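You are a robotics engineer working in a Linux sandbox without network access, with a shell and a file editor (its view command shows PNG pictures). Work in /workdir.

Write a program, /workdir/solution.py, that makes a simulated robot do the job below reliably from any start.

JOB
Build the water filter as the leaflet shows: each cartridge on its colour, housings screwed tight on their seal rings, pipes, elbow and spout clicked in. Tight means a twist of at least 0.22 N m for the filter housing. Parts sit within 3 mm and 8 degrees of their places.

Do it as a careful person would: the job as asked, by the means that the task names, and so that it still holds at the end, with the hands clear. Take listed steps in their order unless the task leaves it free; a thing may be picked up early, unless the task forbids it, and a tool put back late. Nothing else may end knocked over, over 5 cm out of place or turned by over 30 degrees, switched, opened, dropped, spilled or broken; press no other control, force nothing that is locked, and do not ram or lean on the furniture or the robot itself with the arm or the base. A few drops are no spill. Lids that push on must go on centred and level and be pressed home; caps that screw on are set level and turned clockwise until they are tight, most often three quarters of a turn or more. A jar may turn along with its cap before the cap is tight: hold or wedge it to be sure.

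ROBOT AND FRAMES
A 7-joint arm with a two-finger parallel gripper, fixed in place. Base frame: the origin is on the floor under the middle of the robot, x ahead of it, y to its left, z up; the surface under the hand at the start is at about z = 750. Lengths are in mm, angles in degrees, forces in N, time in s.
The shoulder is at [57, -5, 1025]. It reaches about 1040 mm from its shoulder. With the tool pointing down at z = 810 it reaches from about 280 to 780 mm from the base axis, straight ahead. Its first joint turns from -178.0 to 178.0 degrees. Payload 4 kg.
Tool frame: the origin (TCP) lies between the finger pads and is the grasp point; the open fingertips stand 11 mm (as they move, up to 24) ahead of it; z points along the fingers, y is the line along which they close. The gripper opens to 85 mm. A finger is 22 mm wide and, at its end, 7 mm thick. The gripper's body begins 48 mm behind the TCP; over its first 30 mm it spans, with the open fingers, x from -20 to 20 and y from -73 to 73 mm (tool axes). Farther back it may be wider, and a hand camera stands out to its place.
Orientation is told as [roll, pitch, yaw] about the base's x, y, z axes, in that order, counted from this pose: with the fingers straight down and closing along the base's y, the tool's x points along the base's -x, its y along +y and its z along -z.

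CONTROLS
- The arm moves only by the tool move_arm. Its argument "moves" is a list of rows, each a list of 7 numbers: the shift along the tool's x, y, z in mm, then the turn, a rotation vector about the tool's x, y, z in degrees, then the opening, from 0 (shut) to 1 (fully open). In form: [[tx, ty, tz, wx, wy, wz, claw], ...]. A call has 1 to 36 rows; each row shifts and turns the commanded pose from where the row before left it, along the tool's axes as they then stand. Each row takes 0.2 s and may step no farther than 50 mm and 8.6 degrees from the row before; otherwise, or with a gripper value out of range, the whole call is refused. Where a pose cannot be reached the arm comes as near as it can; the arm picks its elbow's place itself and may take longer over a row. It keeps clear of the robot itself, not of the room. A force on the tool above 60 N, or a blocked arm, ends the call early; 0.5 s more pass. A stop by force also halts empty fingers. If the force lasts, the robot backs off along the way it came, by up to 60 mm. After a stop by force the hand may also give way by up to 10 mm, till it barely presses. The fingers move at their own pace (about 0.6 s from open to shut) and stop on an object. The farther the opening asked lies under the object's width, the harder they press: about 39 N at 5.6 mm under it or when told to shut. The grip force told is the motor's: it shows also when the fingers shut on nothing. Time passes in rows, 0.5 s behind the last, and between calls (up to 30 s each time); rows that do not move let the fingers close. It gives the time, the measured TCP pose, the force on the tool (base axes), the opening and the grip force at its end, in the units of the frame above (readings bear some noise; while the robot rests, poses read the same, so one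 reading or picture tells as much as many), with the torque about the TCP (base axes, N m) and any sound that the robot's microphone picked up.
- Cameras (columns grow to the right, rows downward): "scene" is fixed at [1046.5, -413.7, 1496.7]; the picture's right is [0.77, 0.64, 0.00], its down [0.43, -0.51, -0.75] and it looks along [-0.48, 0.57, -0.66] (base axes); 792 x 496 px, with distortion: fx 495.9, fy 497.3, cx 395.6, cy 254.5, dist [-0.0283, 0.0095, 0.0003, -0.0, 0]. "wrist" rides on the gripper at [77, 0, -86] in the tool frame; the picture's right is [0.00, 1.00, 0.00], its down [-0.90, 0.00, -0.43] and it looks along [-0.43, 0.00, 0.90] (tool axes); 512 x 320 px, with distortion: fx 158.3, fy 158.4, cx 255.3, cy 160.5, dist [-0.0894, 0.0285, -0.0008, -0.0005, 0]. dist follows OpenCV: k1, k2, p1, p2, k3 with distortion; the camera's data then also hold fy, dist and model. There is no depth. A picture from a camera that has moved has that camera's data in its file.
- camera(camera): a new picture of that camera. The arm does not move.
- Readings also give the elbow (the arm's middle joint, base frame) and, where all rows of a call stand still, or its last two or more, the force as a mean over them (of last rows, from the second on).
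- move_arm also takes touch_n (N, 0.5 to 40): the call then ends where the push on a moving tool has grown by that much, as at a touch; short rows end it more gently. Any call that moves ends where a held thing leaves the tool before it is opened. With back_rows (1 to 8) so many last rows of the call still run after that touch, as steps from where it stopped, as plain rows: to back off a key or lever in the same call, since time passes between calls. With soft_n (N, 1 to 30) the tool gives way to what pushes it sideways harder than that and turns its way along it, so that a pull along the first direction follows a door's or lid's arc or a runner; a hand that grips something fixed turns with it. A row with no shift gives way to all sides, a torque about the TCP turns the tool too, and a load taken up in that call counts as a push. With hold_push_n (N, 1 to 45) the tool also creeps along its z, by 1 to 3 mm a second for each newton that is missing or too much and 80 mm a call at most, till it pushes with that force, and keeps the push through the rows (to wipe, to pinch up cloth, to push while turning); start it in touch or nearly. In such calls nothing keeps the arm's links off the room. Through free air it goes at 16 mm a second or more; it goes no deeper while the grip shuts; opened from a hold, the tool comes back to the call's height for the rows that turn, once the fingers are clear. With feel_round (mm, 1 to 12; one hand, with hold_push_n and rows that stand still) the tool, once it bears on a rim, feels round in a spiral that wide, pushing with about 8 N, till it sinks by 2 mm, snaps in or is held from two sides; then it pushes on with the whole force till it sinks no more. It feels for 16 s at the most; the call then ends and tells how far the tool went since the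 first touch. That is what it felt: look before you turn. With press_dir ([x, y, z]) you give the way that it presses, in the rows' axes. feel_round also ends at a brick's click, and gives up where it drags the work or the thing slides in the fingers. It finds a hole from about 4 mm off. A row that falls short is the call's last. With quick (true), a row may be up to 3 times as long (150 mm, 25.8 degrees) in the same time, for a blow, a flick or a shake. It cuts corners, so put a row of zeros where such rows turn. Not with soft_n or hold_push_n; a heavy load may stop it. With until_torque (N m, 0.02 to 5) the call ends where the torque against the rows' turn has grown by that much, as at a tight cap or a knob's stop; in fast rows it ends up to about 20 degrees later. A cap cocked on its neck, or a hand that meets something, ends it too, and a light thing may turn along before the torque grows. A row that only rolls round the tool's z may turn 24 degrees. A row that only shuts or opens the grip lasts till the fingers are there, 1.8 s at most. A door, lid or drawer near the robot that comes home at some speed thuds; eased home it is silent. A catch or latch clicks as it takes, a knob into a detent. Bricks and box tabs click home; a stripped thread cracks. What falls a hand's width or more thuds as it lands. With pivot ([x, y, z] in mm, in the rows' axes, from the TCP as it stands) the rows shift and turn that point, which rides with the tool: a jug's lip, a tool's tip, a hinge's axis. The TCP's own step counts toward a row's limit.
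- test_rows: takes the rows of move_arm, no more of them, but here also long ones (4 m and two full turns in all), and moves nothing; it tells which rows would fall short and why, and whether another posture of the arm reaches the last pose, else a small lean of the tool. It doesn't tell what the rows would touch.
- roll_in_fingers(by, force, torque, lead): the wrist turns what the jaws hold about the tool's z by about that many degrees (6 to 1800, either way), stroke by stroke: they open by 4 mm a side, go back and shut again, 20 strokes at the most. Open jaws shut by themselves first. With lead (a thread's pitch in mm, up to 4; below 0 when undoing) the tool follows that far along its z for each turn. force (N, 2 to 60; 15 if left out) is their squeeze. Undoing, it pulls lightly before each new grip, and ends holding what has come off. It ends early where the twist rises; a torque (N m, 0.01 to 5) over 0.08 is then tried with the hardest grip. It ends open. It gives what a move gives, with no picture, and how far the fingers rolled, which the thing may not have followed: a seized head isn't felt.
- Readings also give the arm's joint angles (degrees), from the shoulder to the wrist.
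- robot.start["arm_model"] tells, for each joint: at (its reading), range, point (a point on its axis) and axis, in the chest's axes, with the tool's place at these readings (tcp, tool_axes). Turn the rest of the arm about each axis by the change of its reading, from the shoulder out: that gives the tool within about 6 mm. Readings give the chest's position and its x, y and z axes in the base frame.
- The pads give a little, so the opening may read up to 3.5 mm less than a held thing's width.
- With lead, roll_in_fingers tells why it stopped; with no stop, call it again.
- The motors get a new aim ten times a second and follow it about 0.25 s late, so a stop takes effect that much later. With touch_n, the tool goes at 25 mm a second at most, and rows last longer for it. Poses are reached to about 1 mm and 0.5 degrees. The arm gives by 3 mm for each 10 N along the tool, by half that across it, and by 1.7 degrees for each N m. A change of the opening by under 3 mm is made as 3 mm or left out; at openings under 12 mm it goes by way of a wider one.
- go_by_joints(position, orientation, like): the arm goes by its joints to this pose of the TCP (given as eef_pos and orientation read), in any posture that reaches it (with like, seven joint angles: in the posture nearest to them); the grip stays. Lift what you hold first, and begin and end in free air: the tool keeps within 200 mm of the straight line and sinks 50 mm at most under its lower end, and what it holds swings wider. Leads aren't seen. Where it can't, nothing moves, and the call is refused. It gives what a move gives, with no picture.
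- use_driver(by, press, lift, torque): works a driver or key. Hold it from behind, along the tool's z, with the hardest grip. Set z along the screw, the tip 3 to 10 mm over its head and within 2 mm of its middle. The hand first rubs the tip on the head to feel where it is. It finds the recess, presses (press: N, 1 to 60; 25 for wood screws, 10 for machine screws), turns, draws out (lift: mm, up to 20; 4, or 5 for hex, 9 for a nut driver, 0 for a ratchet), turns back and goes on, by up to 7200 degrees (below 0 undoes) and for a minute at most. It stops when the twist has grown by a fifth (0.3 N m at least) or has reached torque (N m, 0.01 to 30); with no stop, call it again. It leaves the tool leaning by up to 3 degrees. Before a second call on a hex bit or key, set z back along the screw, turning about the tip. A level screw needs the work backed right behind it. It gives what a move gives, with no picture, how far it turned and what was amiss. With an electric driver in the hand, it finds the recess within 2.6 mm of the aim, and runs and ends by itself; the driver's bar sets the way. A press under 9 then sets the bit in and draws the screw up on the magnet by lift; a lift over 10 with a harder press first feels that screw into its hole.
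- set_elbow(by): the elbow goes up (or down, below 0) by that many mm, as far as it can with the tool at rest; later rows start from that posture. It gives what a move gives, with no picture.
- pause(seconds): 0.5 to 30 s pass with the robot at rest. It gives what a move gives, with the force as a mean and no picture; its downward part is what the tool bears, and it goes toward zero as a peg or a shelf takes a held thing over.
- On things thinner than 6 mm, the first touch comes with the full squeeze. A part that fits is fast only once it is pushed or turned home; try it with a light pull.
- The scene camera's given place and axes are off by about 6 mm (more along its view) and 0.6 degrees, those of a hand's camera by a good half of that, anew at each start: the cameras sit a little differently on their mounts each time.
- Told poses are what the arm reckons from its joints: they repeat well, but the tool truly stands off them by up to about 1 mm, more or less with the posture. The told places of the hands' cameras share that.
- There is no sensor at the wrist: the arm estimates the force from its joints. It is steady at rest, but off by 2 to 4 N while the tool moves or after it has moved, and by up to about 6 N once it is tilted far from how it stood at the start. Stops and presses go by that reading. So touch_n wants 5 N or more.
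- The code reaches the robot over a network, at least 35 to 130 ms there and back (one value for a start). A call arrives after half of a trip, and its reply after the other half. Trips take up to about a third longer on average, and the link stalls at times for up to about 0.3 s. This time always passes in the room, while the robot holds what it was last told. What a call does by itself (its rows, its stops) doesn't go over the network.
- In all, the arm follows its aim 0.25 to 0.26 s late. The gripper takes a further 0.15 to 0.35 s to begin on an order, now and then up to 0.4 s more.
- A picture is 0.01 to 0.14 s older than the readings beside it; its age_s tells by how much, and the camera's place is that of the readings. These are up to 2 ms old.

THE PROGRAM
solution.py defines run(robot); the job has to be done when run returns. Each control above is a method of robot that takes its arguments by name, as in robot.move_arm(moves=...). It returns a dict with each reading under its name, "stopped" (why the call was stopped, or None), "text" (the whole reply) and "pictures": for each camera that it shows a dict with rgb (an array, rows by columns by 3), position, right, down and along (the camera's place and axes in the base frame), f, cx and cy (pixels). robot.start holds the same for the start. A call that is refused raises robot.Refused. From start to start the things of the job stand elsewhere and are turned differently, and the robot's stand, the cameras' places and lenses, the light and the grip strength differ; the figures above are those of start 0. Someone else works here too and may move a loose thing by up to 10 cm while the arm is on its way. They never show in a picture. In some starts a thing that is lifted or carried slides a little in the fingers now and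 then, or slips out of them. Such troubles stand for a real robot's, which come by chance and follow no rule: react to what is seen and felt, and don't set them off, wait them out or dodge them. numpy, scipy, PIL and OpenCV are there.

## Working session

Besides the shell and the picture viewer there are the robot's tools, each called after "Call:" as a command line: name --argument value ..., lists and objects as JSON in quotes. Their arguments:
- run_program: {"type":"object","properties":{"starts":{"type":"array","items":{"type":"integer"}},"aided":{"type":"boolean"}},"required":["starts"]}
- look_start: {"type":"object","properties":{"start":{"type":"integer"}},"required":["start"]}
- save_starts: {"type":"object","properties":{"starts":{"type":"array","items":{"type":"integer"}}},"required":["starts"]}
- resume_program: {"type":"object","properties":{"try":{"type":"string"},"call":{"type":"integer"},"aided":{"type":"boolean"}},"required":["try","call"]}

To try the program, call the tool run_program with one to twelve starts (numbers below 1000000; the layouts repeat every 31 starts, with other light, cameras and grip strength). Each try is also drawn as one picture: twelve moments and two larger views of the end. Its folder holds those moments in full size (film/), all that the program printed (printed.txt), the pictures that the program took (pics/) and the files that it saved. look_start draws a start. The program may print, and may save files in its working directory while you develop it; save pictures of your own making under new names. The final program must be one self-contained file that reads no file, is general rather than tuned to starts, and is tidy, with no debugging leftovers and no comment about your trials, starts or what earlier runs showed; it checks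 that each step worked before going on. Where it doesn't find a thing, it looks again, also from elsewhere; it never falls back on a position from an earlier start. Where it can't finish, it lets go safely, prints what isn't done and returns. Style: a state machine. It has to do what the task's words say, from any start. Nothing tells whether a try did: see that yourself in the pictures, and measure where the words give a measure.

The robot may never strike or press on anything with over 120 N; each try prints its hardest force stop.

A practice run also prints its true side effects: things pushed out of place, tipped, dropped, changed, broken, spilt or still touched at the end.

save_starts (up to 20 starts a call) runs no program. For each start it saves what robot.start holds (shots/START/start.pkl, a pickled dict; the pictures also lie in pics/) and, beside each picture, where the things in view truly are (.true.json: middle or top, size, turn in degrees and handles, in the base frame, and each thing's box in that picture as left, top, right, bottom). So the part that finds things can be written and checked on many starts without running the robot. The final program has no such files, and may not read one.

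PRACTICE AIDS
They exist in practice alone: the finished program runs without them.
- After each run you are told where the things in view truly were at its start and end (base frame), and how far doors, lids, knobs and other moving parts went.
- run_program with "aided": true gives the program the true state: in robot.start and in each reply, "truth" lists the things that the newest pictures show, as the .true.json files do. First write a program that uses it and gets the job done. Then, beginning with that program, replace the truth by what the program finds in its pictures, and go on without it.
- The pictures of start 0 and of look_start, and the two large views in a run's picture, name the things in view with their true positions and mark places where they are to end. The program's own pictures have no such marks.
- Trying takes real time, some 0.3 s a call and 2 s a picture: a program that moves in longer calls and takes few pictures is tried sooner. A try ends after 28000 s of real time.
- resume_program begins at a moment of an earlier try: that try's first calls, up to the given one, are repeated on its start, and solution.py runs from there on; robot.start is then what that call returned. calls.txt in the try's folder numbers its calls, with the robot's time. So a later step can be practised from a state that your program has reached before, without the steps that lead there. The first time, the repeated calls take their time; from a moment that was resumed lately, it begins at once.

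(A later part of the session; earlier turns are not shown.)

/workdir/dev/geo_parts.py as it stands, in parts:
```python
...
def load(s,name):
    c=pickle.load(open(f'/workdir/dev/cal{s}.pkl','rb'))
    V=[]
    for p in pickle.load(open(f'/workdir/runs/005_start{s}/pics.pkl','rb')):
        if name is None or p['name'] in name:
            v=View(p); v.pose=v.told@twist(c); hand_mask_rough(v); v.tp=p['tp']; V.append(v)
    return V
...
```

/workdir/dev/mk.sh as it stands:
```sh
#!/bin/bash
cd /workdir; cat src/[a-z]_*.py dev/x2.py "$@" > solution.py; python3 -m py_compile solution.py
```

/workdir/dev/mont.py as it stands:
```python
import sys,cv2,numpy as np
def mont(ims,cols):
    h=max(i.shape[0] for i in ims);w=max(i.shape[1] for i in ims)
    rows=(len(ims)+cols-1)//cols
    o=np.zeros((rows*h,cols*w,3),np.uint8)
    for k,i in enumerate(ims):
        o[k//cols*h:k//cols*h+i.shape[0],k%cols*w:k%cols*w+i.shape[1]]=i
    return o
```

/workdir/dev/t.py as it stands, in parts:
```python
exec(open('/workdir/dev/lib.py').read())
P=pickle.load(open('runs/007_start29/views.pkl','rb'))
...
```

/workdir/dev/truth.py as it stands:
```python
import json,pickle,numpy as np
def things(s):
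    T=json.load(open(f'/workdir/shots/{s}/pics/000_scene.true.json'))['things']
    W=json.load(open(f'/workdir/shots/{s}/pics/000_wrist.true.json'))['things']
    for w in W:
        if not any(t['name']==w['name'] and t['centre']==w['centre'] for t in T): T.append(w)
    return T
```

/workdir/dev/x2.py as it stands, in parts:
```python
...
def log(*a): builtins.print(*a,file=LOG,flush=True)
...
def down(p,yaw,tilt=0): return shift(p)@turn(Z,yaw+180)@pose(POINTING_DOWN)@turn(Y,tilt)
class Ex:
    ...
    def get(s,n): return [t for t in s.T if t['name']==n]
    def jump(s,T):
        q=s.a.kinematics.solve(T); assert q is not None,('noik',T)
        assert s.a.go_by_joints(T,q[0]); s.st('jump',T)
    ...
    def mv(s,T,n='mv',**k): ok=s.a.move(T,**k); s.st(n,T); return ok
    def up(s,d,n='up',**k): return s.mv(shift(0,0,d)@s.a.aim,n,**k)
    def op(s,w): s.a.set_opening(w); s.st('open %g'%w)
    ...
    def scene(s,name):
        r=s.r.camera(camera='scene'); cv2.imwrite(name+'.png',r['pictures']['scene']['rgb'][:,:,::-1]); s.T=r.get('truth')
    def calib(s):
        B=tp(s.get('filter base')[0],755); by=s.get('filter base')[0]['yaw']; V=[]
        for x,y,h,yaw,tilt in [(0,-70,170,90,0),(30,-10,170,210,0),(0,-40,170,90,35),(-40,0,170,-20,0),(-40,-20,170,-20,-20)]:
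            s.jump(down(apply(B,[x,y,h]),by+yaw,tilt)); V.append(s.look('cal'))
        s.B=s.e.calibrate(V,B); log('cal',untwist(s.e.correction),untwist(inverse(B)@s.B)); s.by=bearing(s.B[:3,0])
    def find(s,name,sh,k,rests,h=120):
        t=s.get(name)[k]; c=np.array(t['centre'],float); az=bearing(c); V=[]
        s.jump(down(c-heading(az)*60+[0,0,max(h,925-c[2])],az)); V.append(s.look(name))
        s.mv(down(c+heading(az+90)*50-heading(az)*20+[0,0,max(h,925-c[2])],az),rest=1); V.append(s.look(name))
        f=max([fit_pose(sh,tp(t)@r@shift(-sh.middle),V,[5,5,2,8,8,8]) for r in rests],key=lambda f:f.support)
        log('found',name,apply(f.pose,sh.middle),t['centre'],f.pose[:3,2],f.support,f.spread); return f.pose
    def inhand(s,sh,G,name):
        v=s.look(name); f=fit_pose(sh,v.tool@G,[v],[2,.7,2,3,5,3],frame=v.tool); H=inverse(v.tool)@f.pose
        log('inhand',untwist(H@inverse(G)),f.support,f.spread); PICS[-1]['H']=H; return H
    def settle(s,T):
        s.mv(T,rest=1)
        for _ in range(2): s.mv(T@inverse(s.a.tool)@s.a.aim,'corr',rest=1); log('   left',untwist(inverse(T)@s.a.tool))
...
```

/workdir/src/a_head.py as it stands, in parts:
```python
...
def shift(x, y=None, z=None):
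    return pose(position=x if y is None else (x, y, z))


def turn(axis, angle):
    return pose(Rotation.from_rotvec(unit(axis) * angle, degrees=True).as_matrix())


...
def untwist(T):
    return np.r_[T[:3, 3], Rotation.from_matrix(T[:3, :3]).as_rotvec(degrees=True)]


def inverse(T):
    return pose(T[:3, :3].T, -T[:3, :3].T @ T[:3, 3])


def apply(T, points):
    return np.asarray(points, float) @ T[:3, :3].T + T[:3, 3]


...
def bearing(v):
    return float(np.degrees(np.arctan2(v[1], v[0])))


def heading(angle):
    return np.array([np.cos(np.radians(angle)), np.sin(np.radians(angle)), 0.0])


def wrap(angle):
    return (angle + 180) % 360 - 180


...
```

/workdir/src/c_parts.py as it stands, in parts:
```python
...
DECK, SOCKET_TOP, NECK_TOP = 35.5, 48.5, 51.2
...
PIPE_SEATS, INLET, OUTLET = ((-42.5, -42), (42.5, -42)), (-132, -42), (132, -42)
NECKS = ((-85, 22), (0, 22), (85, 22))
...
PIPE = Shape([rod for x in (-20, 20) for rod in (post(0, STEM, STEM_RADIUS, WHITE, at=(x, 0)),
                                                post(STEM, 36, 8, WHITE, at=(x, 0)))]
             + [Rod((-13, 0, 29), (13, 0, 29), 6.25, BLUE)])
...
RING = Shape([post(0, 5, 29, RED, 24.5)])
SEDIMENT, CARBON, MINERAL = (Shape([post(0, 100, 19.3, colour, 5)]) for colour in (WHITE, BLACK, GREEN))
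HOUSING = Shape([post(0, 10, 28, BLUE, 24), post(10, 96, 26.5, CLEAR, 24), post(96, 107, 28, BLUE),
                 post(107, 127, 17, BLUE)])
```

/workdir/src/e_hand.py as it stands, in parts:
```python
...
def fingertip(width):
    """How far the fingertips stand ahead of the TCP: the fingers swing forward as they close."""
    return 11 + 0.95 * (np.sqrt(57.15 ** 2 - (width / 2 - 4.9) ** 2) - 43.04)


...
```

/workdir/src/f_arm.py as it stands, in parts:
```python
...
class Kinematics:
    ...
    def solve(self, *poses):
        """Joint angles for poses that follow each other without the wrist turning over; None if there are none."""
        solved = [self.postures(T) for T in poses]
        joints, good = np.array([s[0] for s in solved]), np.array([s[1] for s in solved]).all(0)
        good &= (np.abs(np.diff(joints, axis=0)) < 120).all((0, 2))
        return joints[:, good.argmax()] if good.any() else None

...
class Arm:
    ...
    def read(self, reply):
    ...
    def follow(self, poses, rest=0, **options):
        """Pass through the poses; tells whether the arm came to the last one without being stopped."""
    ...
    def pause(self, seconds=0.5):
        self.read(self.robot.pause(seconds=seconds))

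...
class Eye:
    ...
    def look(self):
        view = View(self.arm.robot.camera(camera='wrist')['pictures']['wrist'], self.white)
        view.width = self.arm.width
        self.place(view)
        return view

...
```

View /workdir/dev/z.png

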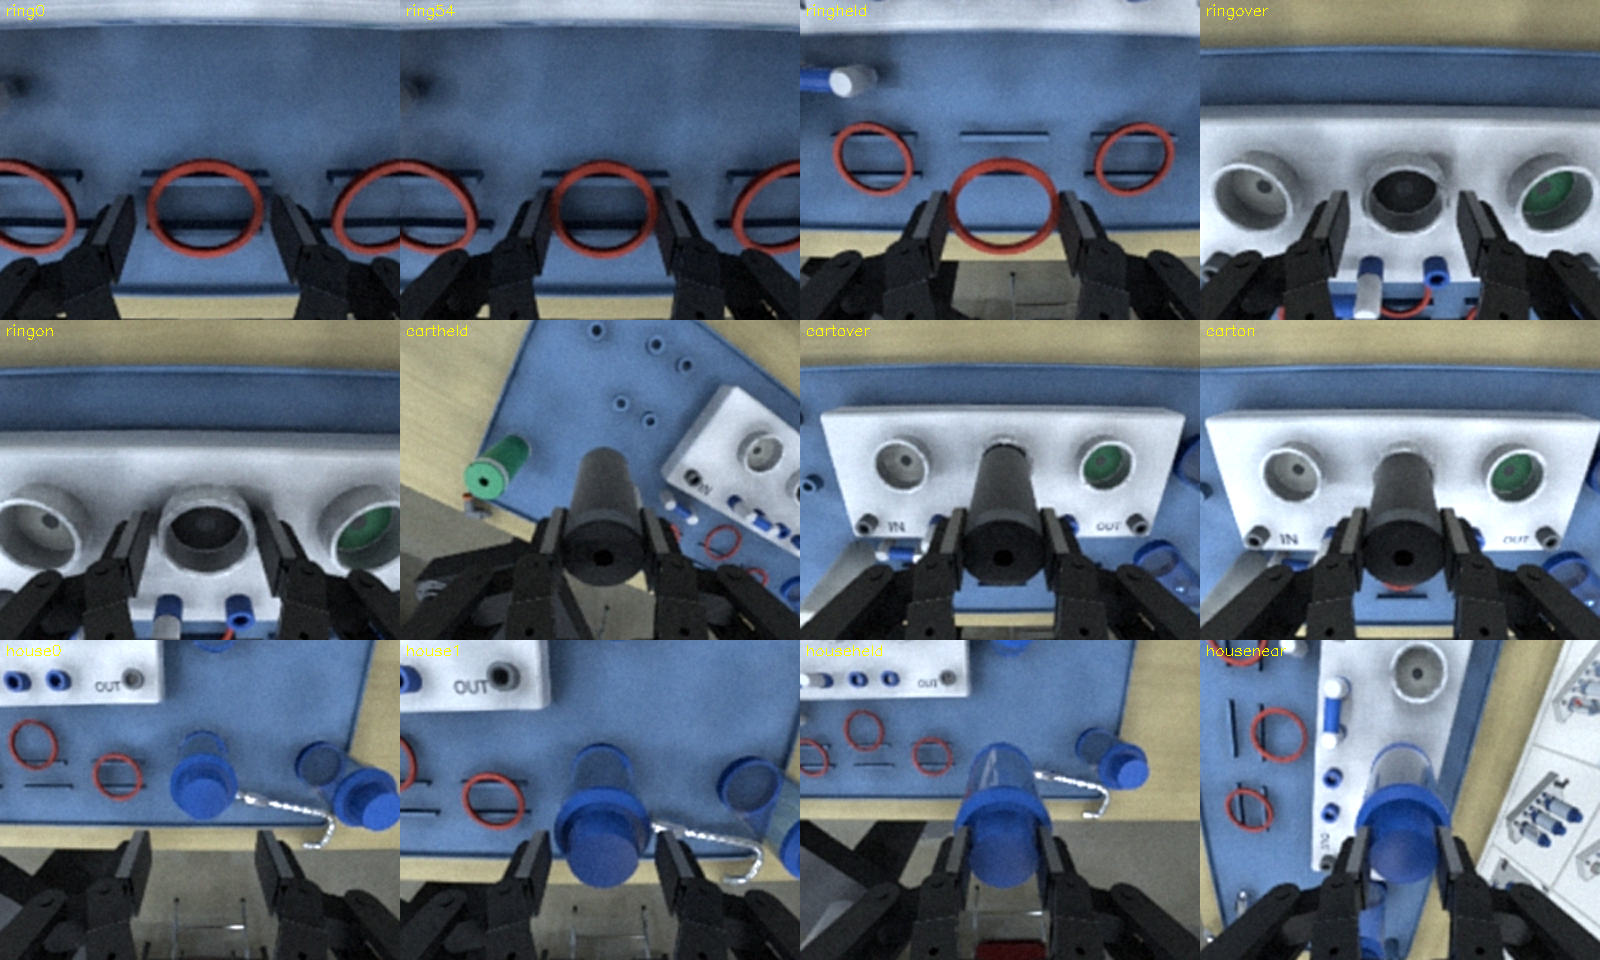

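```bash
cd /workdir; cat > dev/e2.py <<'EOF'
import os
S=int(os.getcwd().split('start')[-1]); VAR=S//31
def ring(s,k,neck,lean,off,depth=1.5):
    a=s.a; B=s.B
    P=s.find('seal ring',RING,k,[np.eye(4)]); c=apply(P,[0,0,0]); c[2]=764; P=shift(c)
    side=B[:3,0]*(1 if neck<2 else -1)
    G=down(c+side*26+[0,0,depth+fingertip(6)],s.by+90)
    s.op(24); s.mv(shift(0,0,60)@G); s.mv(shift(0,0,10)@G); s.settle(G); s.look('ring0'); s.op(0); H=inverse(a.tool)@P; s.look('ring1')
    s.up(70,rest=1); H=s.inhand(RING,H,'ringheld'); log('   H',untwist(H),'axis',(a.tool@H)[:3,2])
    goal=apply(B,[NECKS[neck][0]+off[0],NECKS[neck][1]+off[1],NECK_TOP])
    F=turn(np.cross(side,Z),lean)@down([0,0,0],s.by+90); F=shift(goal-apply(F@H,[0,0,0]))@F
    F[2,3]=goal[2]+fingertip(6)+3
    s.mv(shift(0,0,20)@F); s.settle(F); s.look('ringover')
    for k in range(7):
        s.up(-1,'ringdown',rest=2)
        if a.force[2]>5: break
    s.look('ringon'); s.op(22); s.look('ringopen'); s.up(40,rest=1); s.look('ringdone'); s.up(60)
def run(robot):
    s=Ex(robot); a=s.a; s.calib(); B=s.B
    s.T=sorted(s.T,key=lambda t:(np.array(t['centre'])-B[:3,3])@B[:3,0])
    tests={0:[(0,(0,0)),(6,(0,0)),(0,(0,1.5))],1:[(0,(1.5,0)),(0,(0,0)),(8,(0,2))],2:[None,(10,(0,0)),None]}[VAR]
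    for k,t in enumerate(tests):
        if t: ring(s,k,k,*t)
    s.op(85); s.scene('r1'); log([(t['centre'],t['tilt']) for t in s.get('seal ring')]); s.T=robot.start['truth']
    P=s.find('carbon cartridge',CARBON,0,[np.eye(4)]); P=shift(*P[:2,3],755)
    G=down(apply(P,[0,0,75+fingertip(39)]),s.by+120)
    s.op(55); s.jump(shift(0,0,70)@G); s.mv(G,step=10,rest=1); s.op(0); H=inverse(a.tool)@P
    s.up(120,rest=1); s.inhand(CARBON,H,'cartheld')
    F=down(apply(B,[*NECKS[1],NECK_TOP+3]),s.by+90); F=shift(apply(B,[*NECKS[1],NECK_TOP+3])-apply(F@H,[0,0,0]))@F
    s.mv(shift(0,0,70)@F); s.settle(F)
    for k in range(14):
        s.up(-2,'cartdown',rest=2)
        if a.force[2]>6: break
    s.look('carton'); s.op(60); s.up(60,rest=1)
    P=s.find('filter housing',HOUSING,1,[np.eye(4)],h=150); P=shift(*P[:2,3],755)
    G=down(apply(P,[0,0,110+fingertip(34)]),s.by+90)
    s.op(55); s.jump(shift(0,0,70)@G); s.mv(G,step=10,rest=1); s.op(0); H=inverse(a.tool)@P
    s.up(150,rest=1); s.inhand(HOUSING,H,'househeld')
    F=down(apply(B,[*NECKS[1],NECK_TOP+3]),s.by+90+140); F=shift(apply(B,[*NECKS[1],NECK_TOP+3])-apply(F@H,[0,0,0]))@F
    s.jump(shift(0,0,100)@F); s.settle(shift(0,0,90)@F); s.mv(F,step=10,rest=1)
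    for k in range(14):
        s.up(-1.5,'housedown',rest=2)
        if a.force[2]>8: break
    s.look('houseon')
    if VAR==0:
        tot=0
        for st in range(4):
            for k in range(18):
                s.mv(a.aim@turn(Z,15)@shift(0,0,.125),'screw %d'%tot,rest=2); tot+=15
                if abs(a.torque[2])>0.9: break
            s.look('screwed'); s.scene('h%d'%st); log(s.get('filter base'))
            if abs(a.torque[2])>0.9: break
            old=a.aim; a.aim=a.tool; s.op(50); s.mv(a.aim@turn(Z,-135));s.mv(a.aim@turn(Z,-135)); s.op(0); s.up(-4,rest=2)
    if VAR==1:
        for k in range(2):
            r=robot.roll_in_fingers(by=900,force=30,torque=0.4,lead=3); a.read(r); a.aim=a.tool; s.st('roll'); log(r['text']); s.scene('h%d'%k); log(s.get('filter base'))
    if VAR==2:
        for st in range(4):
            ok=a.follow([a.aim@turn(Z,8*k) for k in range(1,34)],hold_push_n=15,until_torque=0.4); s.st('stroke'); log(a.reply['text']); s.scene('h%d'%st); log(s.get('filter base'))
            if not ok: break
            a.aim=a.tool; s.op(50); s.mv(a.aim@turn(Z,-132));s.mv(a.aim@turn(Z,-132)); s.op(0)
        a.pause(); s.st('pause')
    a.aim=a.tool; s.op(60); s.up(60,rest=1); s.look('end')
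EOF
dev/mk.sh dev/e2.py
```

```text
(no output)
```

Call:
run_program --starts '[29,60,91]' --aided true

```text
start 29: the program ran to its end; ended at 335 s after 253 calls; force stops 0; side effects: none; picture: runs/008_start29/film.png
truly, at the start (base frame, mm): filter base middle [532.0, 264.0, 781.0], turned -45.0 degrees; seal ring middle [361.0, 226.0, 766.0], turned -45.0 degrees; sediment cartridge middle [327.0, 308.0, 805.0], turned 125.0 degrees; seal ring middle [428.0, 159.0, 766.0], turned -45.0 degrees; carbon cartridge middle [320.0, 397.0, 805.0], turned 132.0 degrees; seal ring middle [495.0, 92.0, 766.0], turned -45.0 degrees; mineral cartridge middle [208.0, 406.0, 805.0], turned 61.0 degrees; filter housing middle [687.0, 126.0, 818.0], turned -139.0 degrees; filter housing middle [584.0, 38.0, 818.0], turned 34.0 degrees; filter housing middle [675.0, -67.0, 818.0], turned 81.0 degrees; link pipe middle [407.0, 412.0, 773.0], turned 81.0 degrees; link pipe middle [392.0, 279.0, 773.0], turned 130.0 degrees; inlet elbow middle [120.0, 340.0, 758.0], turned -109.0 degrees; filter spout middle [600.0, -96.0, 766.0], turned -53.0 degrees; filter kit tray middle [490.0, 221.0, 770.0], turned -45.0 degrees
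truly, at the end (base frame, mm): filter base middle [533.0, 265.0, 781.0], turned -45.0 degrees; seal ring middle [489.0, 341.0, 793.0], turned -45.0 degrees; sediment cartridge middle [327.0, 309.0, 805.0], turned 125.0 degrees; seal ring middle [548.0, 282.0, 793.0], turned -45.0 degrees; carbon cartridge middle [548.0, 282.0, 841.0], turned 101.0 degrees; seal ring middle [609.0, 222.0, 804.0], turned -42.0 degrees; mineral cartridge middle [208.0, 406.0, 805.0], turned 61.0 degrees; filter housing middle [687.0, 126.0, 818.0], turned -139.0 degrees; filter housing middle [549.0, 281.0, 866.0], turned -122.0 degrees; filter housing middle [675.0, -67.0, 818.0], turned 81.0 degrees; link pipe middle [407.0, 412.0, 773.0], turned 81.0 degrees; link pipe middle [393.0, 280.0, 773.0], turned 130.0 degrees; inlet elbow middle [120.0, 340.0, 758.0], turned -109.0 degrees; filter spout middle [600.0, -95.0, 766.0], turned -53.0 degrees; filter kit tray middle [490.0, 222.0, 770.0], turned -45.0 degrees; filter leaflet middle [733.0, 426.0, 883.0], turned -46.0 degrees

start 60: the program ran to its end; ended at 279 s after 153 calls; force stops 0; side effects: none; picture: runs/008_start60/film.png
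truly, at the start (base frame, mm): filter base middle [532.0, 264.0, 781.0], turned -45.0 degrees; seal ring middle [361.0, 226.0, 766.0], turned -45.0 degrees; sediment cartridge middle [327.0, 308.0, 805.0], turned 125.0 degrees; seal ring middle [428.0, 159.0, 766.0], turned -45.0 degrees; carbon cartridge middle [320.0, 397.0, 805.0], turned 132.0 degrees; seal ring middle [495.0, 92.0, 766.0], turned -45.0 degrees; mineral cartridge middle [208.0, 406.0, 805.0], turned 61.0 degrees; filter housing middle [687.0, 126.0, 818.0], turned -139.0 degrees; filter housing middle [584.0, 38.0, 818.0], turned 34.0 degrees; filter housing middle [675.0, -67.0, 818.0], turned 81.0 degrees; link pipe middle [407.0, 412.0, 773.0], turned 81.0 degrees; link pipe middle [392.0, 279.0, 773.0], turned 130.0 degrees; inlet elbow middle [120.0, 340.0, 758.0], turned -109.0 degrees; filter spout middle [600.0, -96.0, 766.0], turned -53.0 degrees; filter kit tray middle [490.0, 221.0, 770.0], turned -45.0 degrees
truly, at the end (base frame, mm): filter base middle [533.0, 264.0, 781.0], turned -45.0 degrees; seal ring middle [489.0, 339.0, 803.0], turned -45.0 degrees; sediment cartridge middle [327.0, 308.0, 805.0], turned 125.0 degrees; seal ring middle [548.0, 279.0, 793.0], turned -45.0 degrees; carbon cartridge middle [547.0, 279.0, 841.0], turned 101.0 degrees; seal ring middle [609.0, 221.0, 805.0], turned -53.0 degrees; mineral cartridge middle [208.0, 406.0, 805.0], turned 61.0 degrees; filter housing middle [687.0, 126.0, 818.0], turned -139.0 degrees; filter housing middle [548.0, 279.0, 859.0], turned 149.0 degrees; filter housing middle [675.0, -67.0, 818.0], turned 81.0 degrees; link pipe middle [407.0, 412.0, 773.0], turned 81.0 degrees; link pipe middle [392.0, 279.0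, 773.0], turned 130.0 degrees; inlet elbow middle [120.0, 340.0, 758.0], turned -109.0 degrees; filter spout middle [600.0, -96.0, 766.0], turned -53.0 degrees; filter kit tray middle [490.0, 221.0, 770.0], turned -45.0 degrees; filter leaflet middle [733.0, 426.0, 883.0], turned -46.0 degrees

start 91: the program ran to its end; ended at 198 s after 116 calls; force stops 0; side effects: none; picture: runs/008_start91/film.png
truly, at the start (base frame, mm): filter base middle [532.0, 264.0, 781.0], turned -45.0 degrees; seal ring middle [361.0, 226.0, 766.0], turned -45.0 degrees; sediment cartridge middle [327.0, 308.0, 805.0], turned 125.0 degrees; seal ring middle [428.0, 159.0, 766.0], turned -45.0 degrees; carbon cartridge middle [320.0, 397.0, 805.0], turned 132.0 degrees; seal ring middle [495.0, 92.0, 766.0], turned -45.0 degrees; mineral cartridge middle [208.0, 406.0, 805.0], turned 61.0 degrees; filter housing middle [687.0, 126.0, 818.0], turned -139.0 degrees; filter housing middle [584.0, 38.0, 818.0], turned 34.0 degrees; filter housing middle [675.0, -67.0, 818.0], turned 81.0 degrees; link pipe middle [407.0, 412.0, 773.0], turned 81.0 degrees; link pipe middle [392.0, 279.0, 773.0], turned 130.0 degrees; inlet elbow middle [120.0, 340.0, 758.0], turned -109.0 degrees; filter spout middle [600.0, -96.0, 766.0], turned -53.0 degrees; filter kit tray middle [490.0, 221.0, 770.0], turned -45.0 degrees; filter leaflet middle [733.0, 426.0, 883.0], turned -46.0 degrees
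truly, at the end (base frame, mm): filter base middle [533.0, 265.0, 781.0], turned -45.0 degrees; seal ring middle [361.0, 227.0, 766.0], turned -45.0 degrees; sediment cartridge middle [327.0, 309.0, 805.0], turned 125.0 degrees; seal ring middle [548.0, 280.0, 793.0], turned -50.0 degrees; carbon cartridge middle [548.0, 281.0, 841.0], turned 101.0 degrees; seal ring middle [495.0, 92.0, 766.0], turned -45.0 degrees; mineral cartridge middle [208.0, 406.0, 805.0], turned 61.0 degrees; filter housing middle [687.0, 126.0, 818.0], turned -139.0 degrees; filter housing middle [548.0, 280.0, 868.0], turned 147.0 degrees; filter housing middle [675.0, -67.0, 818.0], turned 81.0 degrees; link pipe middle [407.0, 412.0, 773.0], turned 81.0 degrees; link pipe middle [393.0, 280.0, 773.0], turned 130.0 degrees; inlet elbow middle [120.0, 340.0, 758.0], turned -109.0 degrees; filter spout middle [600.0, -96.0, 766.0], turned -53.0 degrees; filter kit tray middle [490.0, 222.0, 770.0], turned -45.0 degrees; filter leaflet middle [733.0, 426.0, 883.0], turned -46.0 degrees
```

```bash
cd /workdir; cat > dev/short.py <<'EOF'
import sys,re
for l in open(sys.argv[1]):
    l=re.sub(r'\s+',' ',l.strip()); l=l.replace('[ ','[').replace(' ]',']'); l=re.sub(r'(\d\.\d)\d(?=[ \]])',r'\1',l) if ' M ' not in l else re.sub(r'p \[\S+ \S+ (\S+)\] err \[.*?\] \S+',r'z \1',l)
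    if len(sys.argv)<3 or re.search(sys.argv[2],l): print(l[:int(sys.argv[3]) if len(sys.argv)>3 else 200])
EOF
python3 dev/short.py runs/008_start29/log.txt 'ring|inhand|H |open 0' | cut -c1-130 | awk '!/ringdown/ || NR%3==0' | head -30; python3 dev/short.py runs/008_start29/log.txt 'housedown|screw' | awk 'NR<14 || NR%5==0' | cut -c1-110;  python3 dev/short.py runs/008_start60/log.txt '' 400 | tail -32 | grep -v -e chest -e elbow -e joint;  python3 dev/short.py runs/008_start91/log.txt 'stroke|stopp|pause|housedown' 300 | tail -8
```

```text
found seal ring [360.0 227.3 766.0] [361.0, 226.0, 766.0] [-0.0 -0.0 1.] 1.0 [0.1 0.1 0.6 1.3 1.4 2.2]
open 0 t 47.2 z 789. F [-0.69 0.06 0.12] M [0. 0.06 0.05] w 6.8 33.6
inhand [-0.6 1.1 1.8 3.2 -0.7 -0.] 0.9830070777486488 [0.3 0.2 0.6 0.7 1.1 3.]
H [-0.7 -25.6 25.3 -163.6 -68.1 -2.8] axis [0.0 -0.0 1.]
ringdown t 55.2 z 832.4 F [-0.79 1.83 0.17] M [-0.12 -0.15 0.28] w 6.8 33.3
found seal ring [427.3 160.1 765.3] [428.0, 159.0, 766.0] [0. -0.0 1.] 1.0 [0.1 0.1 0.6 1.3 1.5 1.9]
open 0 t 73.8 z 789.3 F [-0.63 1.93 0.62] M [-0.26 0.05 0.11] w 6.8 34.1
inhand [-1.2 0.8 1.9 2.0 -0.6 -0.] 0.988564189287871 [0.3 0.2 0.6 0.7 1.1 3.]
H [-0.9 -25.7 26.2 -164.3 -68.7 -2.1] axis [0.0 -0.0 1.]
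found seal ring [494.6 92.6 764.2] [495.0, 92.0, 766.0] [-0.0 -0.0 1.] 1.0 [0.1 0.1 0.5 1.4 1.5 6.4]
open 0 t 99.2 z 790.1 F [-1.59 1.59 -0.08] M [-0.11 -0.29 0.08] w 6.8 33.3
inhand [-0.8 -0.1 1.4 -1.2 0.0 0.] 0.9644984852903281 [0.3 0.2 0.6 0.7 1.1 3.]
H [-0.2 26.3 26.8 165.1 68.7 -1.0] axis [-0.0 0.0 1.]
ringdown t 108.7 z 832.5 F [-1.46 2.23 3.3] M [-0.28 0.04 0.14] w 6.8 33.4
open 0 t 128.1 z 852.2 F [-0.9 0.97 0.2] M [-0.33 0.1 0.16] w 38.0 33.6
inhand [0.9 0.0 1.3 -0.5 -1.0 0.] 0.7910410753921363 [0.7 0.1 0.9 0.2 0.5 3.]
open 0 t 162.2 z 889. F [-0.65 2.03 0.16] M [-0.31 0.13 0.13] w 34.4 33.6
inhand [-5.5 0.4 4.0 -0.1 1.5 0.] 0.92447555900979 [0.4 0.1 0.6 0.2 0.1 3.]
open 0 t 217.6 z 934.7 F [-3.01 0.7 1.11] M [-0.12 -0.3 0.02] w 34.0 33.9
open 0 t 254.7 z 928.9 F [-1.72 -0.71 5.05] M [-0.39 -0.25 -0.08] w 47.5 29.5
open 0 t 293.2 z 926.4 F [-4.09 -1.32 12.48] M [-0.38 -0.06 -0.1] w 51.7 31.6
open 0 t 330.3 z 925.2 F [-4.14 -1.37 20.44] M [-0.25 0.01 0.15] w 53.3 32.6
housedown t 177.0 z 942.6 F [-2.33 1.98 -0.24] M [-0.2 -0.29 0.04] w 34.4 33.8
housedown t 178.2 z 942.3 F [-1.92 1.77 1.82] M [-0.11 -0.25 0.05] w 34.4 33.7
housedown t 179.3 z 942.3 F [-2.14 1.85 4.34] M [-0.18 -0.23 0.05] w 34.4 34.2
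housedown t 180.5 z 942.2 F [-2.41 1.25 6.91] M [-0.23 -0.14 0.02] w 34.4 33.4
housedown t 181.7 z 942.3 F [-2.43 1.71 8.14] M [-0.23 -0.13 0.01] w 34.4 33.4
screw 0 t 183.1 z 942. F [-0.24 0.31 9.26] M [-0.77 0.12 0.21] w 34.4 33.6
screw 15 t 184.5 z 938.9 F [-3.42 0.84 6.99] M [-0.16 0.01 0.09] w 34.0 33.7
screw 30 t 185.8 z 938.7 F [-2.31 1.53 4.57] M [-0.24 0.04 0.13] w 34.0 33.5
screw 45 t 187.2 z 938.5 F [-0.98 2.09 5.23] M [-0.26 0.15 -0.01] w 34.0 33.3
screw 60 t 188.6 z 938.4 F [-1.13 2.15 5.59] M [-0.11 0.02 0.04] w 34.0 33.6
screw 75 t 190.0 z 938.3 F [0.09 2.99 4.93] M [-0.23 -0.1 0.07] w 34.0 33.2
screw 90 t 191.3 z 938.1 F [-0.68 2.1 3.43] M [0.23 -0.11 0.1] w 34.0 33.3
screw 105 t 192.7 z 938. F [2.7 1.46 3.75] M [0.11 0.18 0.15] w 34.0 33.1
screw 135 t 195.4 z 937.9 F [3.59 2.41 3.65] M [-0.34 0.08 0.22] w 34.0 33.7
screw 210 t 202.2 z 937.2 F [0.05 -1.38 6.3] M [-0.34 -0.28 0.14] w 34.0 33.1
screw 285 t 221.5 z 934.1 F [-3.59 -1.16 9.82] M [-0.21 0.12 0.06] w 34.0 33.1
screw 360 t 228.3 z 933.6 F [-1.77 -0.49 8.02] M [-0.06 0.02 0.24] w 34.0 33.6
screw 435 t 235.1 z 932.8 F [-0.32 1.39 9.04] M [-0.52 -0.14 0.01] w 34.0 33.8
screw 510 t 242.0 z 932.1 F [-1.98 -0.31 10.13] M [-0.42 0.1 -0.01] w 34.0 33.7
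screw 585 t 261.4 z 928.8 F [-2.02 -0.1 12.04] M [-0.02 0.13 0.19] w 47.2 28.4
screw 660 t 268.2 z 928.4 F [-0.15 -0.44 13.36] M [-0.13 -0.24 0.13] w 46.8 27.4
screw 735 t 275.6 z 928.2 F [-0.01 -1.57 16.73] M [-0.18 -0.11 0.05] w 46.4 31.4
screw 810 t 295.8 z 926.3 F [-6.38 -1.59 19.09] M [-0.4 -0.04 0.01] w 51.7 32.1
screw 885 t 302.6 z 925.8 F [-4.57 -0.77 18.] M [0.02 0.2 -0.03] w 51.7 31.2
screw 960 t 309.4 z 925.5 F [-4.53 -0.44 19.86] M [-0.43 0.08 0.08] w 51.1 29.4
screw 1035 t 316.3 z 925. F [-5.29 -0.27 23.69] M [-0.38 -0.12 0.17] w 50.8 29.1
orientation: [-0.3, 0.1, -175.4]
wrist_force: [-1.0, -0.3, 1.1]
mean force: [-1.0, -0.32, 1.0]
wrist_torque: [0.1, -0.2, 0.0]
grip_width: 50.7
gripper_force: 0.1
fingers rolled: 900.0
strokes: 6
[{'name': 'filter base', 'centre': [532.0, 264.0, 781.0], 'size': [310.0, 128.0, 53.0], 'yaw': -45.0, 'tilt': 0, 'foot_top_z': [755.0, 808.0]}]
roll t 276.7 z 933. F [-0.42 -0.46 1.11] M [0.12 -0.02 -0.06] w 51.1 0.1 the twist at the wrist rose to the torque asked for {'fingers rolled': 199.0, 'strokes': 4}
t: 276.7
eef_pos: [548.0, 279.5, 933.0]
orientation: [-0.6, 0.2, -138.2]
wrist_force: [-0.3, -0.4, 1.0]
mean force: [-0.42, -0.46, 1.1]
wrist_torque: [0.12, -0.02, -0.0]
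grip_width: 51.1
gripper_force: 0.1
fingers rolled: 199.0
strokes: 4
stopped: the twist at the wrist rose to the torque asked for
[{'name': 'filter base', 'centre': [533.0, 264.0, 781.0], 'size': [310.0, 128.0, 53.0], 'yaw': -45.0, 'tilt': 0, 'foot_top_z': [755.0, 808.0]}]
open 60 t 278.1 z 933.1 F [-0.31 -0.4 1.04] M [0.12 -0.02 -0.06] w 59.9 0.1
up t 279.3 z 993.8 F [0.1 -1. 1.1] M [0.11 0. -0.07] w 59.9 0.1
housedown t 116.5 z 941.9 F [-1.93 0.42 5.7] M [0.07 -0.11 0.14] w 34.6 22.1
housedown t 117.6 z 941.9 F [-2.2 0.26 7.61] M [0. -0.08 0.14] w 34.6 22.2
housedown t 118.8 z 941.6 F [-2.31 0.17 9.11] M [-0.04 -0.1 0.14] w 34.6 21.8
stroke t 126.3 z 935.3 F [-1.2 -2.8 13.4] M [-0.03 0.15 0.17] w 33.9 20.8
stroke t 145.5 z 927.4 F [-1.6 -4. 15.3] M [-0.06 0.12 0.15] w 50.6 18.5
stroke t 163.9 z 926.1 F [-0.6 -2.5 15.] M [0.08 0.25 0.16] w 51.8 20.8
stroke t 182.4 z 926.7 F [-0.4 -1.4 13.5] M [0.23 0.15 0.21] w 51.5 20.1
pause t 194.9 z 928.2 F [-1.08 -2.59 18.14] M [0. -0.09 0.06] w 52.8 21.1
```

```bash
cd /workdir; cat > dev/show.py <<'EOF'
exec(open('/workdir/dev/lib.py').read())
# usage: show.py cols run:name[:index] ...
ims=[]
for a in sys.argv[2:]:
    r,n,*k=a.split(':'); P=pickle.load(open(f'runs/{r}/views.pkl','rb'))
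    p=[p for p in P if p['name']==n][int(k[0]) if k else 0]
    im=cv2.convertScaleAbs(p['rgb'][80:240,155:355,::-1],alpha=1.4); im=cv2.resize(im,None,fx=1.6,fy=1.6,interpolation=cv2.INTER_CUBIC)
    cv2.putText(im,a,(5,15),0,0.45,(0,255,255),1); ims.append(im)
cv2.imwrite('dev/z.png',mont(ims,int(sys.argv[1])))
EOF
python3 dev/show.py 5 008_start29:{ring0,ring1,ringheld,ringon,ringdone}:0 008_start29:{ringheld,ringon,ringdone}:1 008_start29:{ringon,ringdone}:2 008_start60:{ringon,ringdone}:0 008_start60:{ringon,ringdone}:2 008_start91:ringon 008_start29:{houseon,end} 008_start60:{houseon,end} 008_start91:end
```

```text
(no output)
```

View /workdir/dev/z.png

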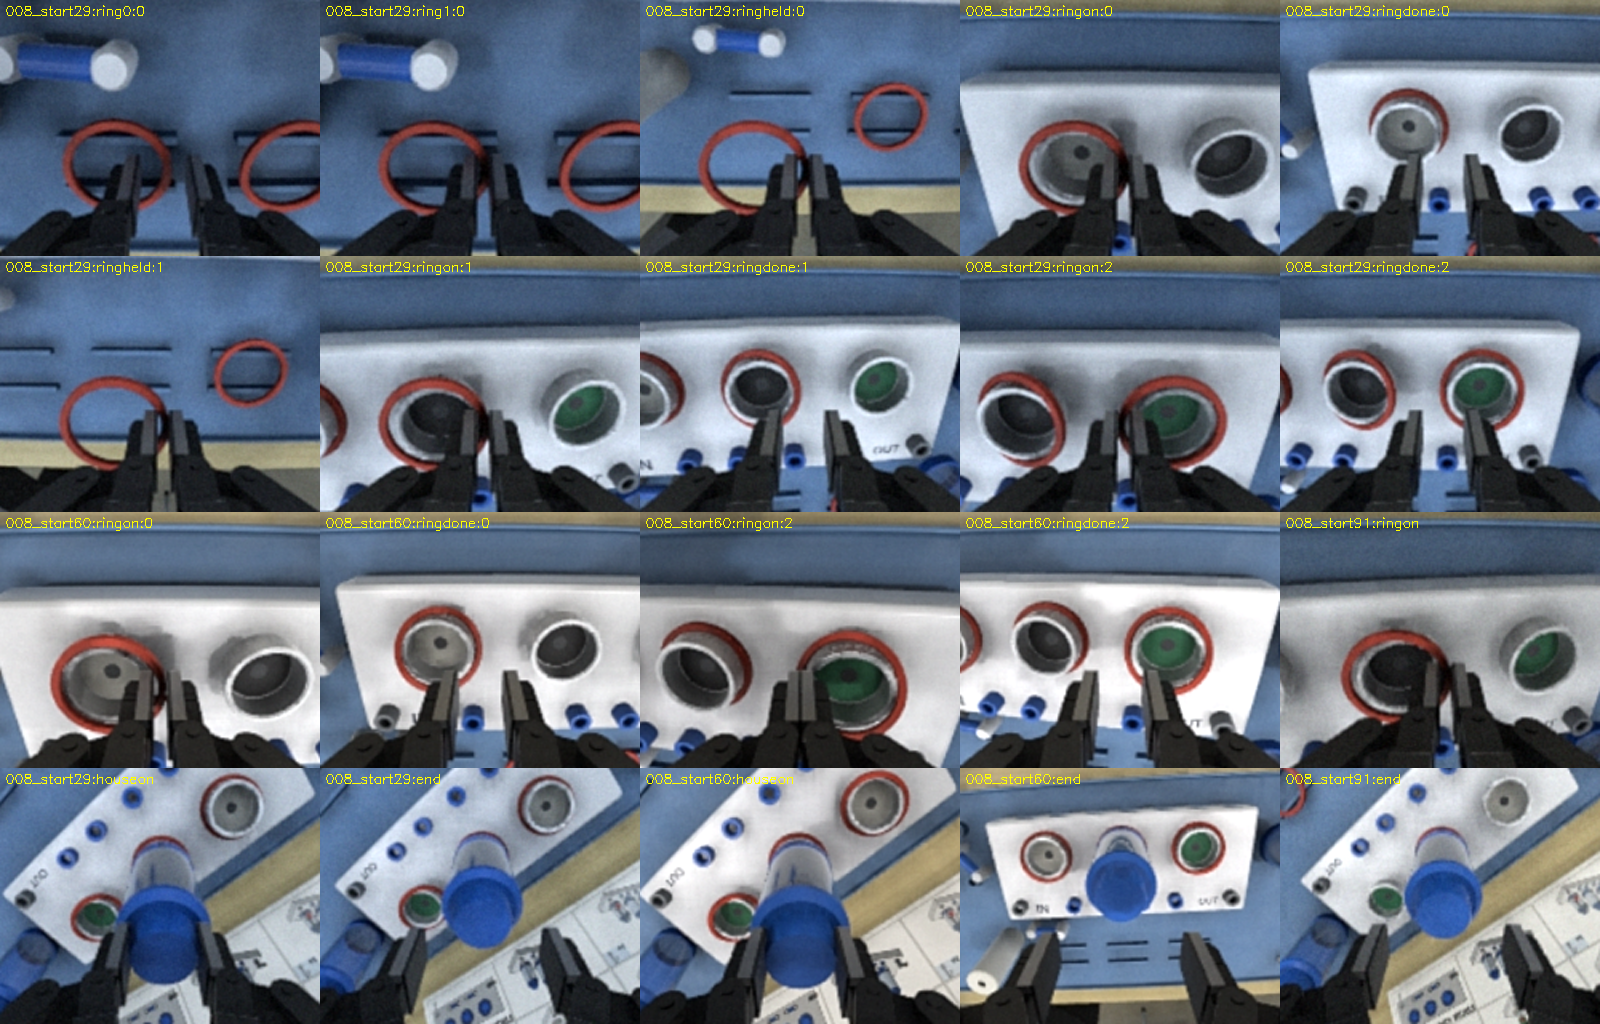

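```bash
cd /workdir
python3 - <<'EOF'
exec(open('/workdir/dev/lib.py').read())
import collections
D=collections.defaultdict(collections.Counter)
for s in range(31):
    for t in things(s): D[t['name']][(tuple(t['size']),t['tilt'],tuple(t['foot_top_z']))]+=1
for k,v in D.items(): print(k,v.most_common(4))
print([t for t in things(5) if 'spout' in t['name']])
EOF
cat > dev/e3.py <<'EOF'
import os
S=int(os.getcwd().split('start')[-1]); VAR=S//31
def touch(s,name,p,yaw,hi=60):
    a=s.a; T=down(np.array(p)+[0,0,fingertip(0)],yaw)
    s.up(max(0,T[2,3]+hi-a.aim[2,3])); s.mv(shift(0,0,a.aim[2,3]-T[2,3])@T); s.mv(shift(0,0,7)@T,rest=2); f=a.force[2]
    for k in range(12):
        s.up(-1.5,rest=2)
        if a.force[2]-f>4: break
    log('TOUCH',name,'%.2f'%(a.tool[2,3]-fingertip(0)),'expected',p[2],'F %.1f'%(a.force[2]-f)); s.up(hi)
def side(s,name,c,az,tilt,d,h=0):
    T=down([0,0,0],az,tilt); cam=(T@s.e.mount)[:3,3]; T=shift(np.array(c)-heading(az)*d+[0,0,h]-cam)@T
    return T
def run(robot):
    s=Ex(robot); a=s.a; s.calib(); B=s.B; y=s.by+90; s.op(0)
    b=lambda x,y,z:np.r_[apply(B,[x,y,0])[:2],755+z]
    if VAR==0:
        touch(s,'deck',b(-132,30,36),y); touch(s,'IN',b(*INLET,50),y); touch(s,'blue',b(-22.5,-42,50),y); touch(s,'neck',b(0,44,52),y);touch(s,'neck2',b(0,0,52),y)
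        touch(s,'floor',b(0,22,36),y); touch(s,'deck',b(42,-15,36),y,70); s.up(30); touch(s,'tray',b(20,-100,0),y,100); touch(s,'ring',b(26,-148,14),y); touch(s,'rail',b(0,-148+16,9),y+90)
        touch(s,'tray',b(48,-190,0),y)
    else:
        s.up(80); P=s.find('link pipe',PIPE,0,[np.eye(4)]); c=P[:3,3]; py=bearing(P[:3,1]); py+=180*(abs(wrap(py-bearing(c)))>90)
        touch(s,'leg',np.r_[apply(P,[20,0,0])[:2],792],py); touch(s,'bar',np.r_[c[:2],790],py)
        s.up(100); P=s.find('filter housing',HOUSING,1,[np.eye(4)],h=150); c=P[:3,3]
        touch(s,'cap',np.r_[c[:2],882],y); touch(s,'shoulder',np.r_[c[:2]+B[:2,0]*26,865],y)
        touch(s,'tray',np.r_[c[:2]-B[:2,1]*30-B[:2,0]*110,755],y,170)
        s.op(85); s.up(30)
        for az,tilt,d,h in((20,25,110,150),(60,35,130,125),(0,45,150,100),(30,50,150,70)):
            T=side(s,'h',np.r_[c[:2],755],az,tilt,d,h+90)
            if a.kinematics.solve(T) is not None: s.jump(T); s.look('hside')
EOF
dev/mk.sh dev/e3.py
```

```text
filter base [(((310.0, 128.0, 53.0), 0, (755.0, 808.0)), 31)]
seal ring [(((58.0, 58.0, 5.0), 0, (764.0, 769.0)), 93)]
sediment cartridge [(((39.0, 39.0, 100.0), 0, (755.0, 855.0)), 31)]
carbon cartridge [(((39.0, 39.0, 100.0), 0, (755.0, 855.0)), 31)]
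mineral cartridge [(((39.0, 39.0, 100.0), 0, (755.0, 855.0)), 31)]
filter housing [(((56.0, 56.0, 127.0), 0, (755.0, 882.0)), 90), (((56.0, 56.0, 127.0), 0, (750.0, 877.0)), 3)]
link pipe [(((56.0, 16.0, 37.0), 0, (755.0, 792.0)), 26), (((56.0, 16.0, 37.0), 7, (749.0, 793.0)), 14), (((56.0, 16.0, 37.0), 0, (750.0, 787.0)), 5), (((56.0, 16.0, 37.0), 0, (757.0, 794.0)), 4)]
inlet elbow [(((37.0, 16.0, 37.0), 90, (755.0, 771.0)), 13), (((37.0, 16.0, 37.0), 90, (750.0, 766.0)), 6), (((37.0, 16.0, 37.0), 115, (747.0, 779.0)), 2), (((37.0, 16.0, 37.0), 100, (754.0, 777.0)), 1)]
filter spout [(((20.0, 65.0, 144.0), 93, (750.0, 777.0)), 5), (((20.0, 65.0, 144.0), 89, (755.0, 778.0)), 2), (((20.0, 65.0, 144.0), 93, (750.0, 778.0)), 2), (((20.0, 65.0, 144.0), 87, (743.0, 784.0)), 2)]
filter kit tray [(((740.0, 320.0, 41.0), 0, (750.0, 791.0)), 22)]
filter leaflet [(((420.0, 193.0, 265.0), 0, (750.0, 1015.0)), 5)]
[{'name': 'filter spout', 'centre': [740.0, 133.0, 828.0], 'size': [20.0, 65.0, 144.0], 'yaw': -45.0, 'tilt': 2, 'foot_top_z': [755.0, 901.0], 'box': [608, 301, 633, 362]}]
```

Call:
run_program --starts '[29,60]' --aided true

```text
start 29: the program ran to its end; ended at 164 s after 121 calls; force stops 0; side effects: none; picture: runs/009_start29/film.png
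truly, at the start (base frame, mm): filter base middle [532.0, 264.0, 781.0], turned -45.0 degrees; seal ring middle [361.0, 226.0, 766.0], turned -45.0 degrees; sediment cartridge middle [327.0, 308.0, 805.0], turned 125.0 degrees; seal ring middle [428.0, 159.0, 766.0], turned -45.0 degrees; carbon cartridge middle [320.0, 397.0, 805.0], turned 132.0 degrees; seal ring middle [495.0, 92.0, 766.0], turned -45.0 degrees; mineral cartridge middle [208.0, 406.0, 805.0], turned 61.0 degrees; filter housing middle [687.0, 126.0, 818.0], turned -139.0 degrees; filter housing middle [584.0, 38.0, 818.0], turned 34.0 degrees; filter housing middle [675.0, -67.0, 818.0], turned 81.0 degrees; link pipe middle [407.0, 412.0, 773.0], turned 81.0 degrees; link pipe middle [392.0, 279.0, 773.0], turned 130.0 degrees; inlet elbow middle [120.0, 340.0, 758.0], turned -109.0 degrees; filter spout middle [600.0, -96.0, 766.0], turned -53.0 degrees; filter kit tray middle [490.0, 221.0, 770.0], turned -45.0 degrees
truly, at the end (base frame, mm): filter base middle [533.0, 264.0, 781.0], turned -45.0 degrees; seal ring middle [361.0, 226.0, 766.0], turned -45.0 degrees; sediment cartridge middle [327.0, 308.0, 805.0], turned 125.0 degrees; seal ring middle [428.0, 159.0, 766.0], turned -45.0 degrees; carbon cartridge middle [320.0, 397.0, 805.0], turned 132.0 degrees; seal ring middle [495.0, 92.0, 766.0], turned -45.0 degrees; mineral cartridge middle [208.0, 406.0, 805.0], turned 61.0 degrees; filter housing middle [687.0, 126.0, 818.0], turned -139.0 degrees; filter housing middle [584.0, 38.0, 818.0], turned 34.0 degrees; filter housing middle [675.0, -67.0, 818.0], turned 81.0 degrees; link pipe middle [407.0, 412.0, 773.0], turned 81.0 degrees; link pipe middle [392.0, 279.0,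 773.0], turned 130.0 degrees; inlet elbow middle [120.0, 340.0, 758.0], turned -109.0 degrees; filter spout middle [600.0, -96.0, 766.0], turned -53.0 degrees; filter kit tray middle [490.0, 221.0, 770.0], turned -45.0 degrees; filter leaflet middle [733.0, 426.0, 883.0], turned -46.0 degrees

start 60: the program ran to its end; ended at 113 s after 73 calls; force stops 0; side effects: none; picture: runs/009_start60/film.png
truly, at the start (base frame, mm): filter base middle [532.0, 264.0, 781.0], turned -45.0 degrees; seal ring middle [361.0, 226.0, 766.0], turned -45.0 degrees; sediment cartridge middle [327.0, 308.0, 805.0], turned 125.0 degrees; seal ring middle [428.0, 159.0, 766.0], turned -45.0 degrees; carbon cartridge middle [320.0, 397.0, 805.0], turned 132.0 degrees; seal ring middle [495.0, 92.0, 766.0], turned -45.0 degrees; mineral cartridge middle [208.0, 406.0, 805.0], turned 61.0 degrees; filter housing middle [687.0, 126.0, 818.0], turned -139.0 degrees; filter housing middle [584.0, 38.0, 818.0], turned 34.0 degrees; filter housing middle [675.0, -67.0, 818.0], turned 81.0 degrees; link pipe middle [407.0, 412.0, 773.0], turned 81.0 degrees; link pipe middle [392.0, 279.0, 773.0], turned 130.0 degrees; inlet elbow middle [120.0, 340.0, 758.0], turned -109.0 degrees; filter spout middle [600.0, -96.0, 766.0], turned -53.0 degrees; filter kit tray middle [490.0, 221.0, 770.0], turned -45.0 degrees
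truly, at the end (base frame, mm): filter base middle [532.0, 264.0, 781.0], turned -45.0 degrees; seal ring middle [361.0, 226.0, 766.0], turned -45.0 degrees; sediment cartridge middle [327.0, 308.0, 805.0], turned 125.0 degrees; seal ring middle [428.0, 159.0, 766.0], turned -45.0 degrees; carbon cartridge middle [320.0, 397.0, 805.0], turned 132.0 degrees; seal ring middle [495.0, 92.0, 766.0], turned -45.0 degrees; mineral cartridge middle [208.0, 406.0, 805.0], turned 61.0 degrees; filter housing middle [687.0, 126.0, 818.0], turned -139.0 degrees; filter housing middle [584.0, 38.0, 818.0], turned 34.0 degrees; filter housing middle [675.0, -67.0, 818.0], turned 81.0 degrees; link pipe middle [407.0, 412.0, 773.0], turned 81.0 degrees; link pipe middle [392.0, 279.0, 773.0], turned 130.0 degrees; inlet elbow middle [120.0, 340.0, 758.0], turned -109.0 degrees; filter spout middle [600.0, -96.0, 766.0], turned -53.0 degrees; filter kit tray middle [490.0, 221.0, 770.0], turned -45.0 degrees
```

```bash
cd /workdir; grep -h -e TOUCH -e found -e ^cal runs/009_start*/log.txt
```

```text
cal [-1.62  1.41 -4.04  0.12  0.21 -0.02] [-0.75  0.47  0.01  0.02  0.09  0.05]
TOUCH deck 790.80 expected 791.0 F 4.1
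TOUCH IN 804.50 expected 805.0 F 4.5
TOUCH blue 804.70 expected 805.0 F 4.0
TOUCH neck 807.80 expected 807.0 F 5.1
TOUCH neck2 807.60 expected 807.0 F 5.4
TOUCH floor 790.90 expected 791.0 F 4.4
TOUCH deck 790.90 expected 791.0 F 5.9
TOUCH tray 754.70 expected 755.0 F 6.4
TOUCH ring 768.70 expected 769.0 F 4.9
TOUCH rail 763.80 expected 764.0 F 4.8
TOUCH tray 754.60 expected 755.0 F 6.2
cal [0.62 0.37 2.71 0.14 0.01 0.18] [ 0.18  0.61  0.26  0.13 -0.02 -0.09]
found link pipe [407.38 412.02 771.08] [407.0, 412.0, 773.0] [0.01 0.   1.  ] 0.925 [0.22 0.38 0.91 1.35 0.95 0.41]
TOUCH leg 791.70 expected 792.0 F 4.5
TOUCH bar 790.00 expected 790.0 F 4.6
found filter housing [584.72  39.58 818.5 ] [584.0, 38.0, 818.0] [-0.   -0.02  1.  ] 1.0 [0.35 0.33 0.6  0.47 0.47 1.32]
TOUCH cap 881.50 expected 882.0 F 4.0
TOUCH shoulder 875.50 expected 865.0 F 4.4
TOUCH tray 754.50 expected 755.0 F 5.0
```

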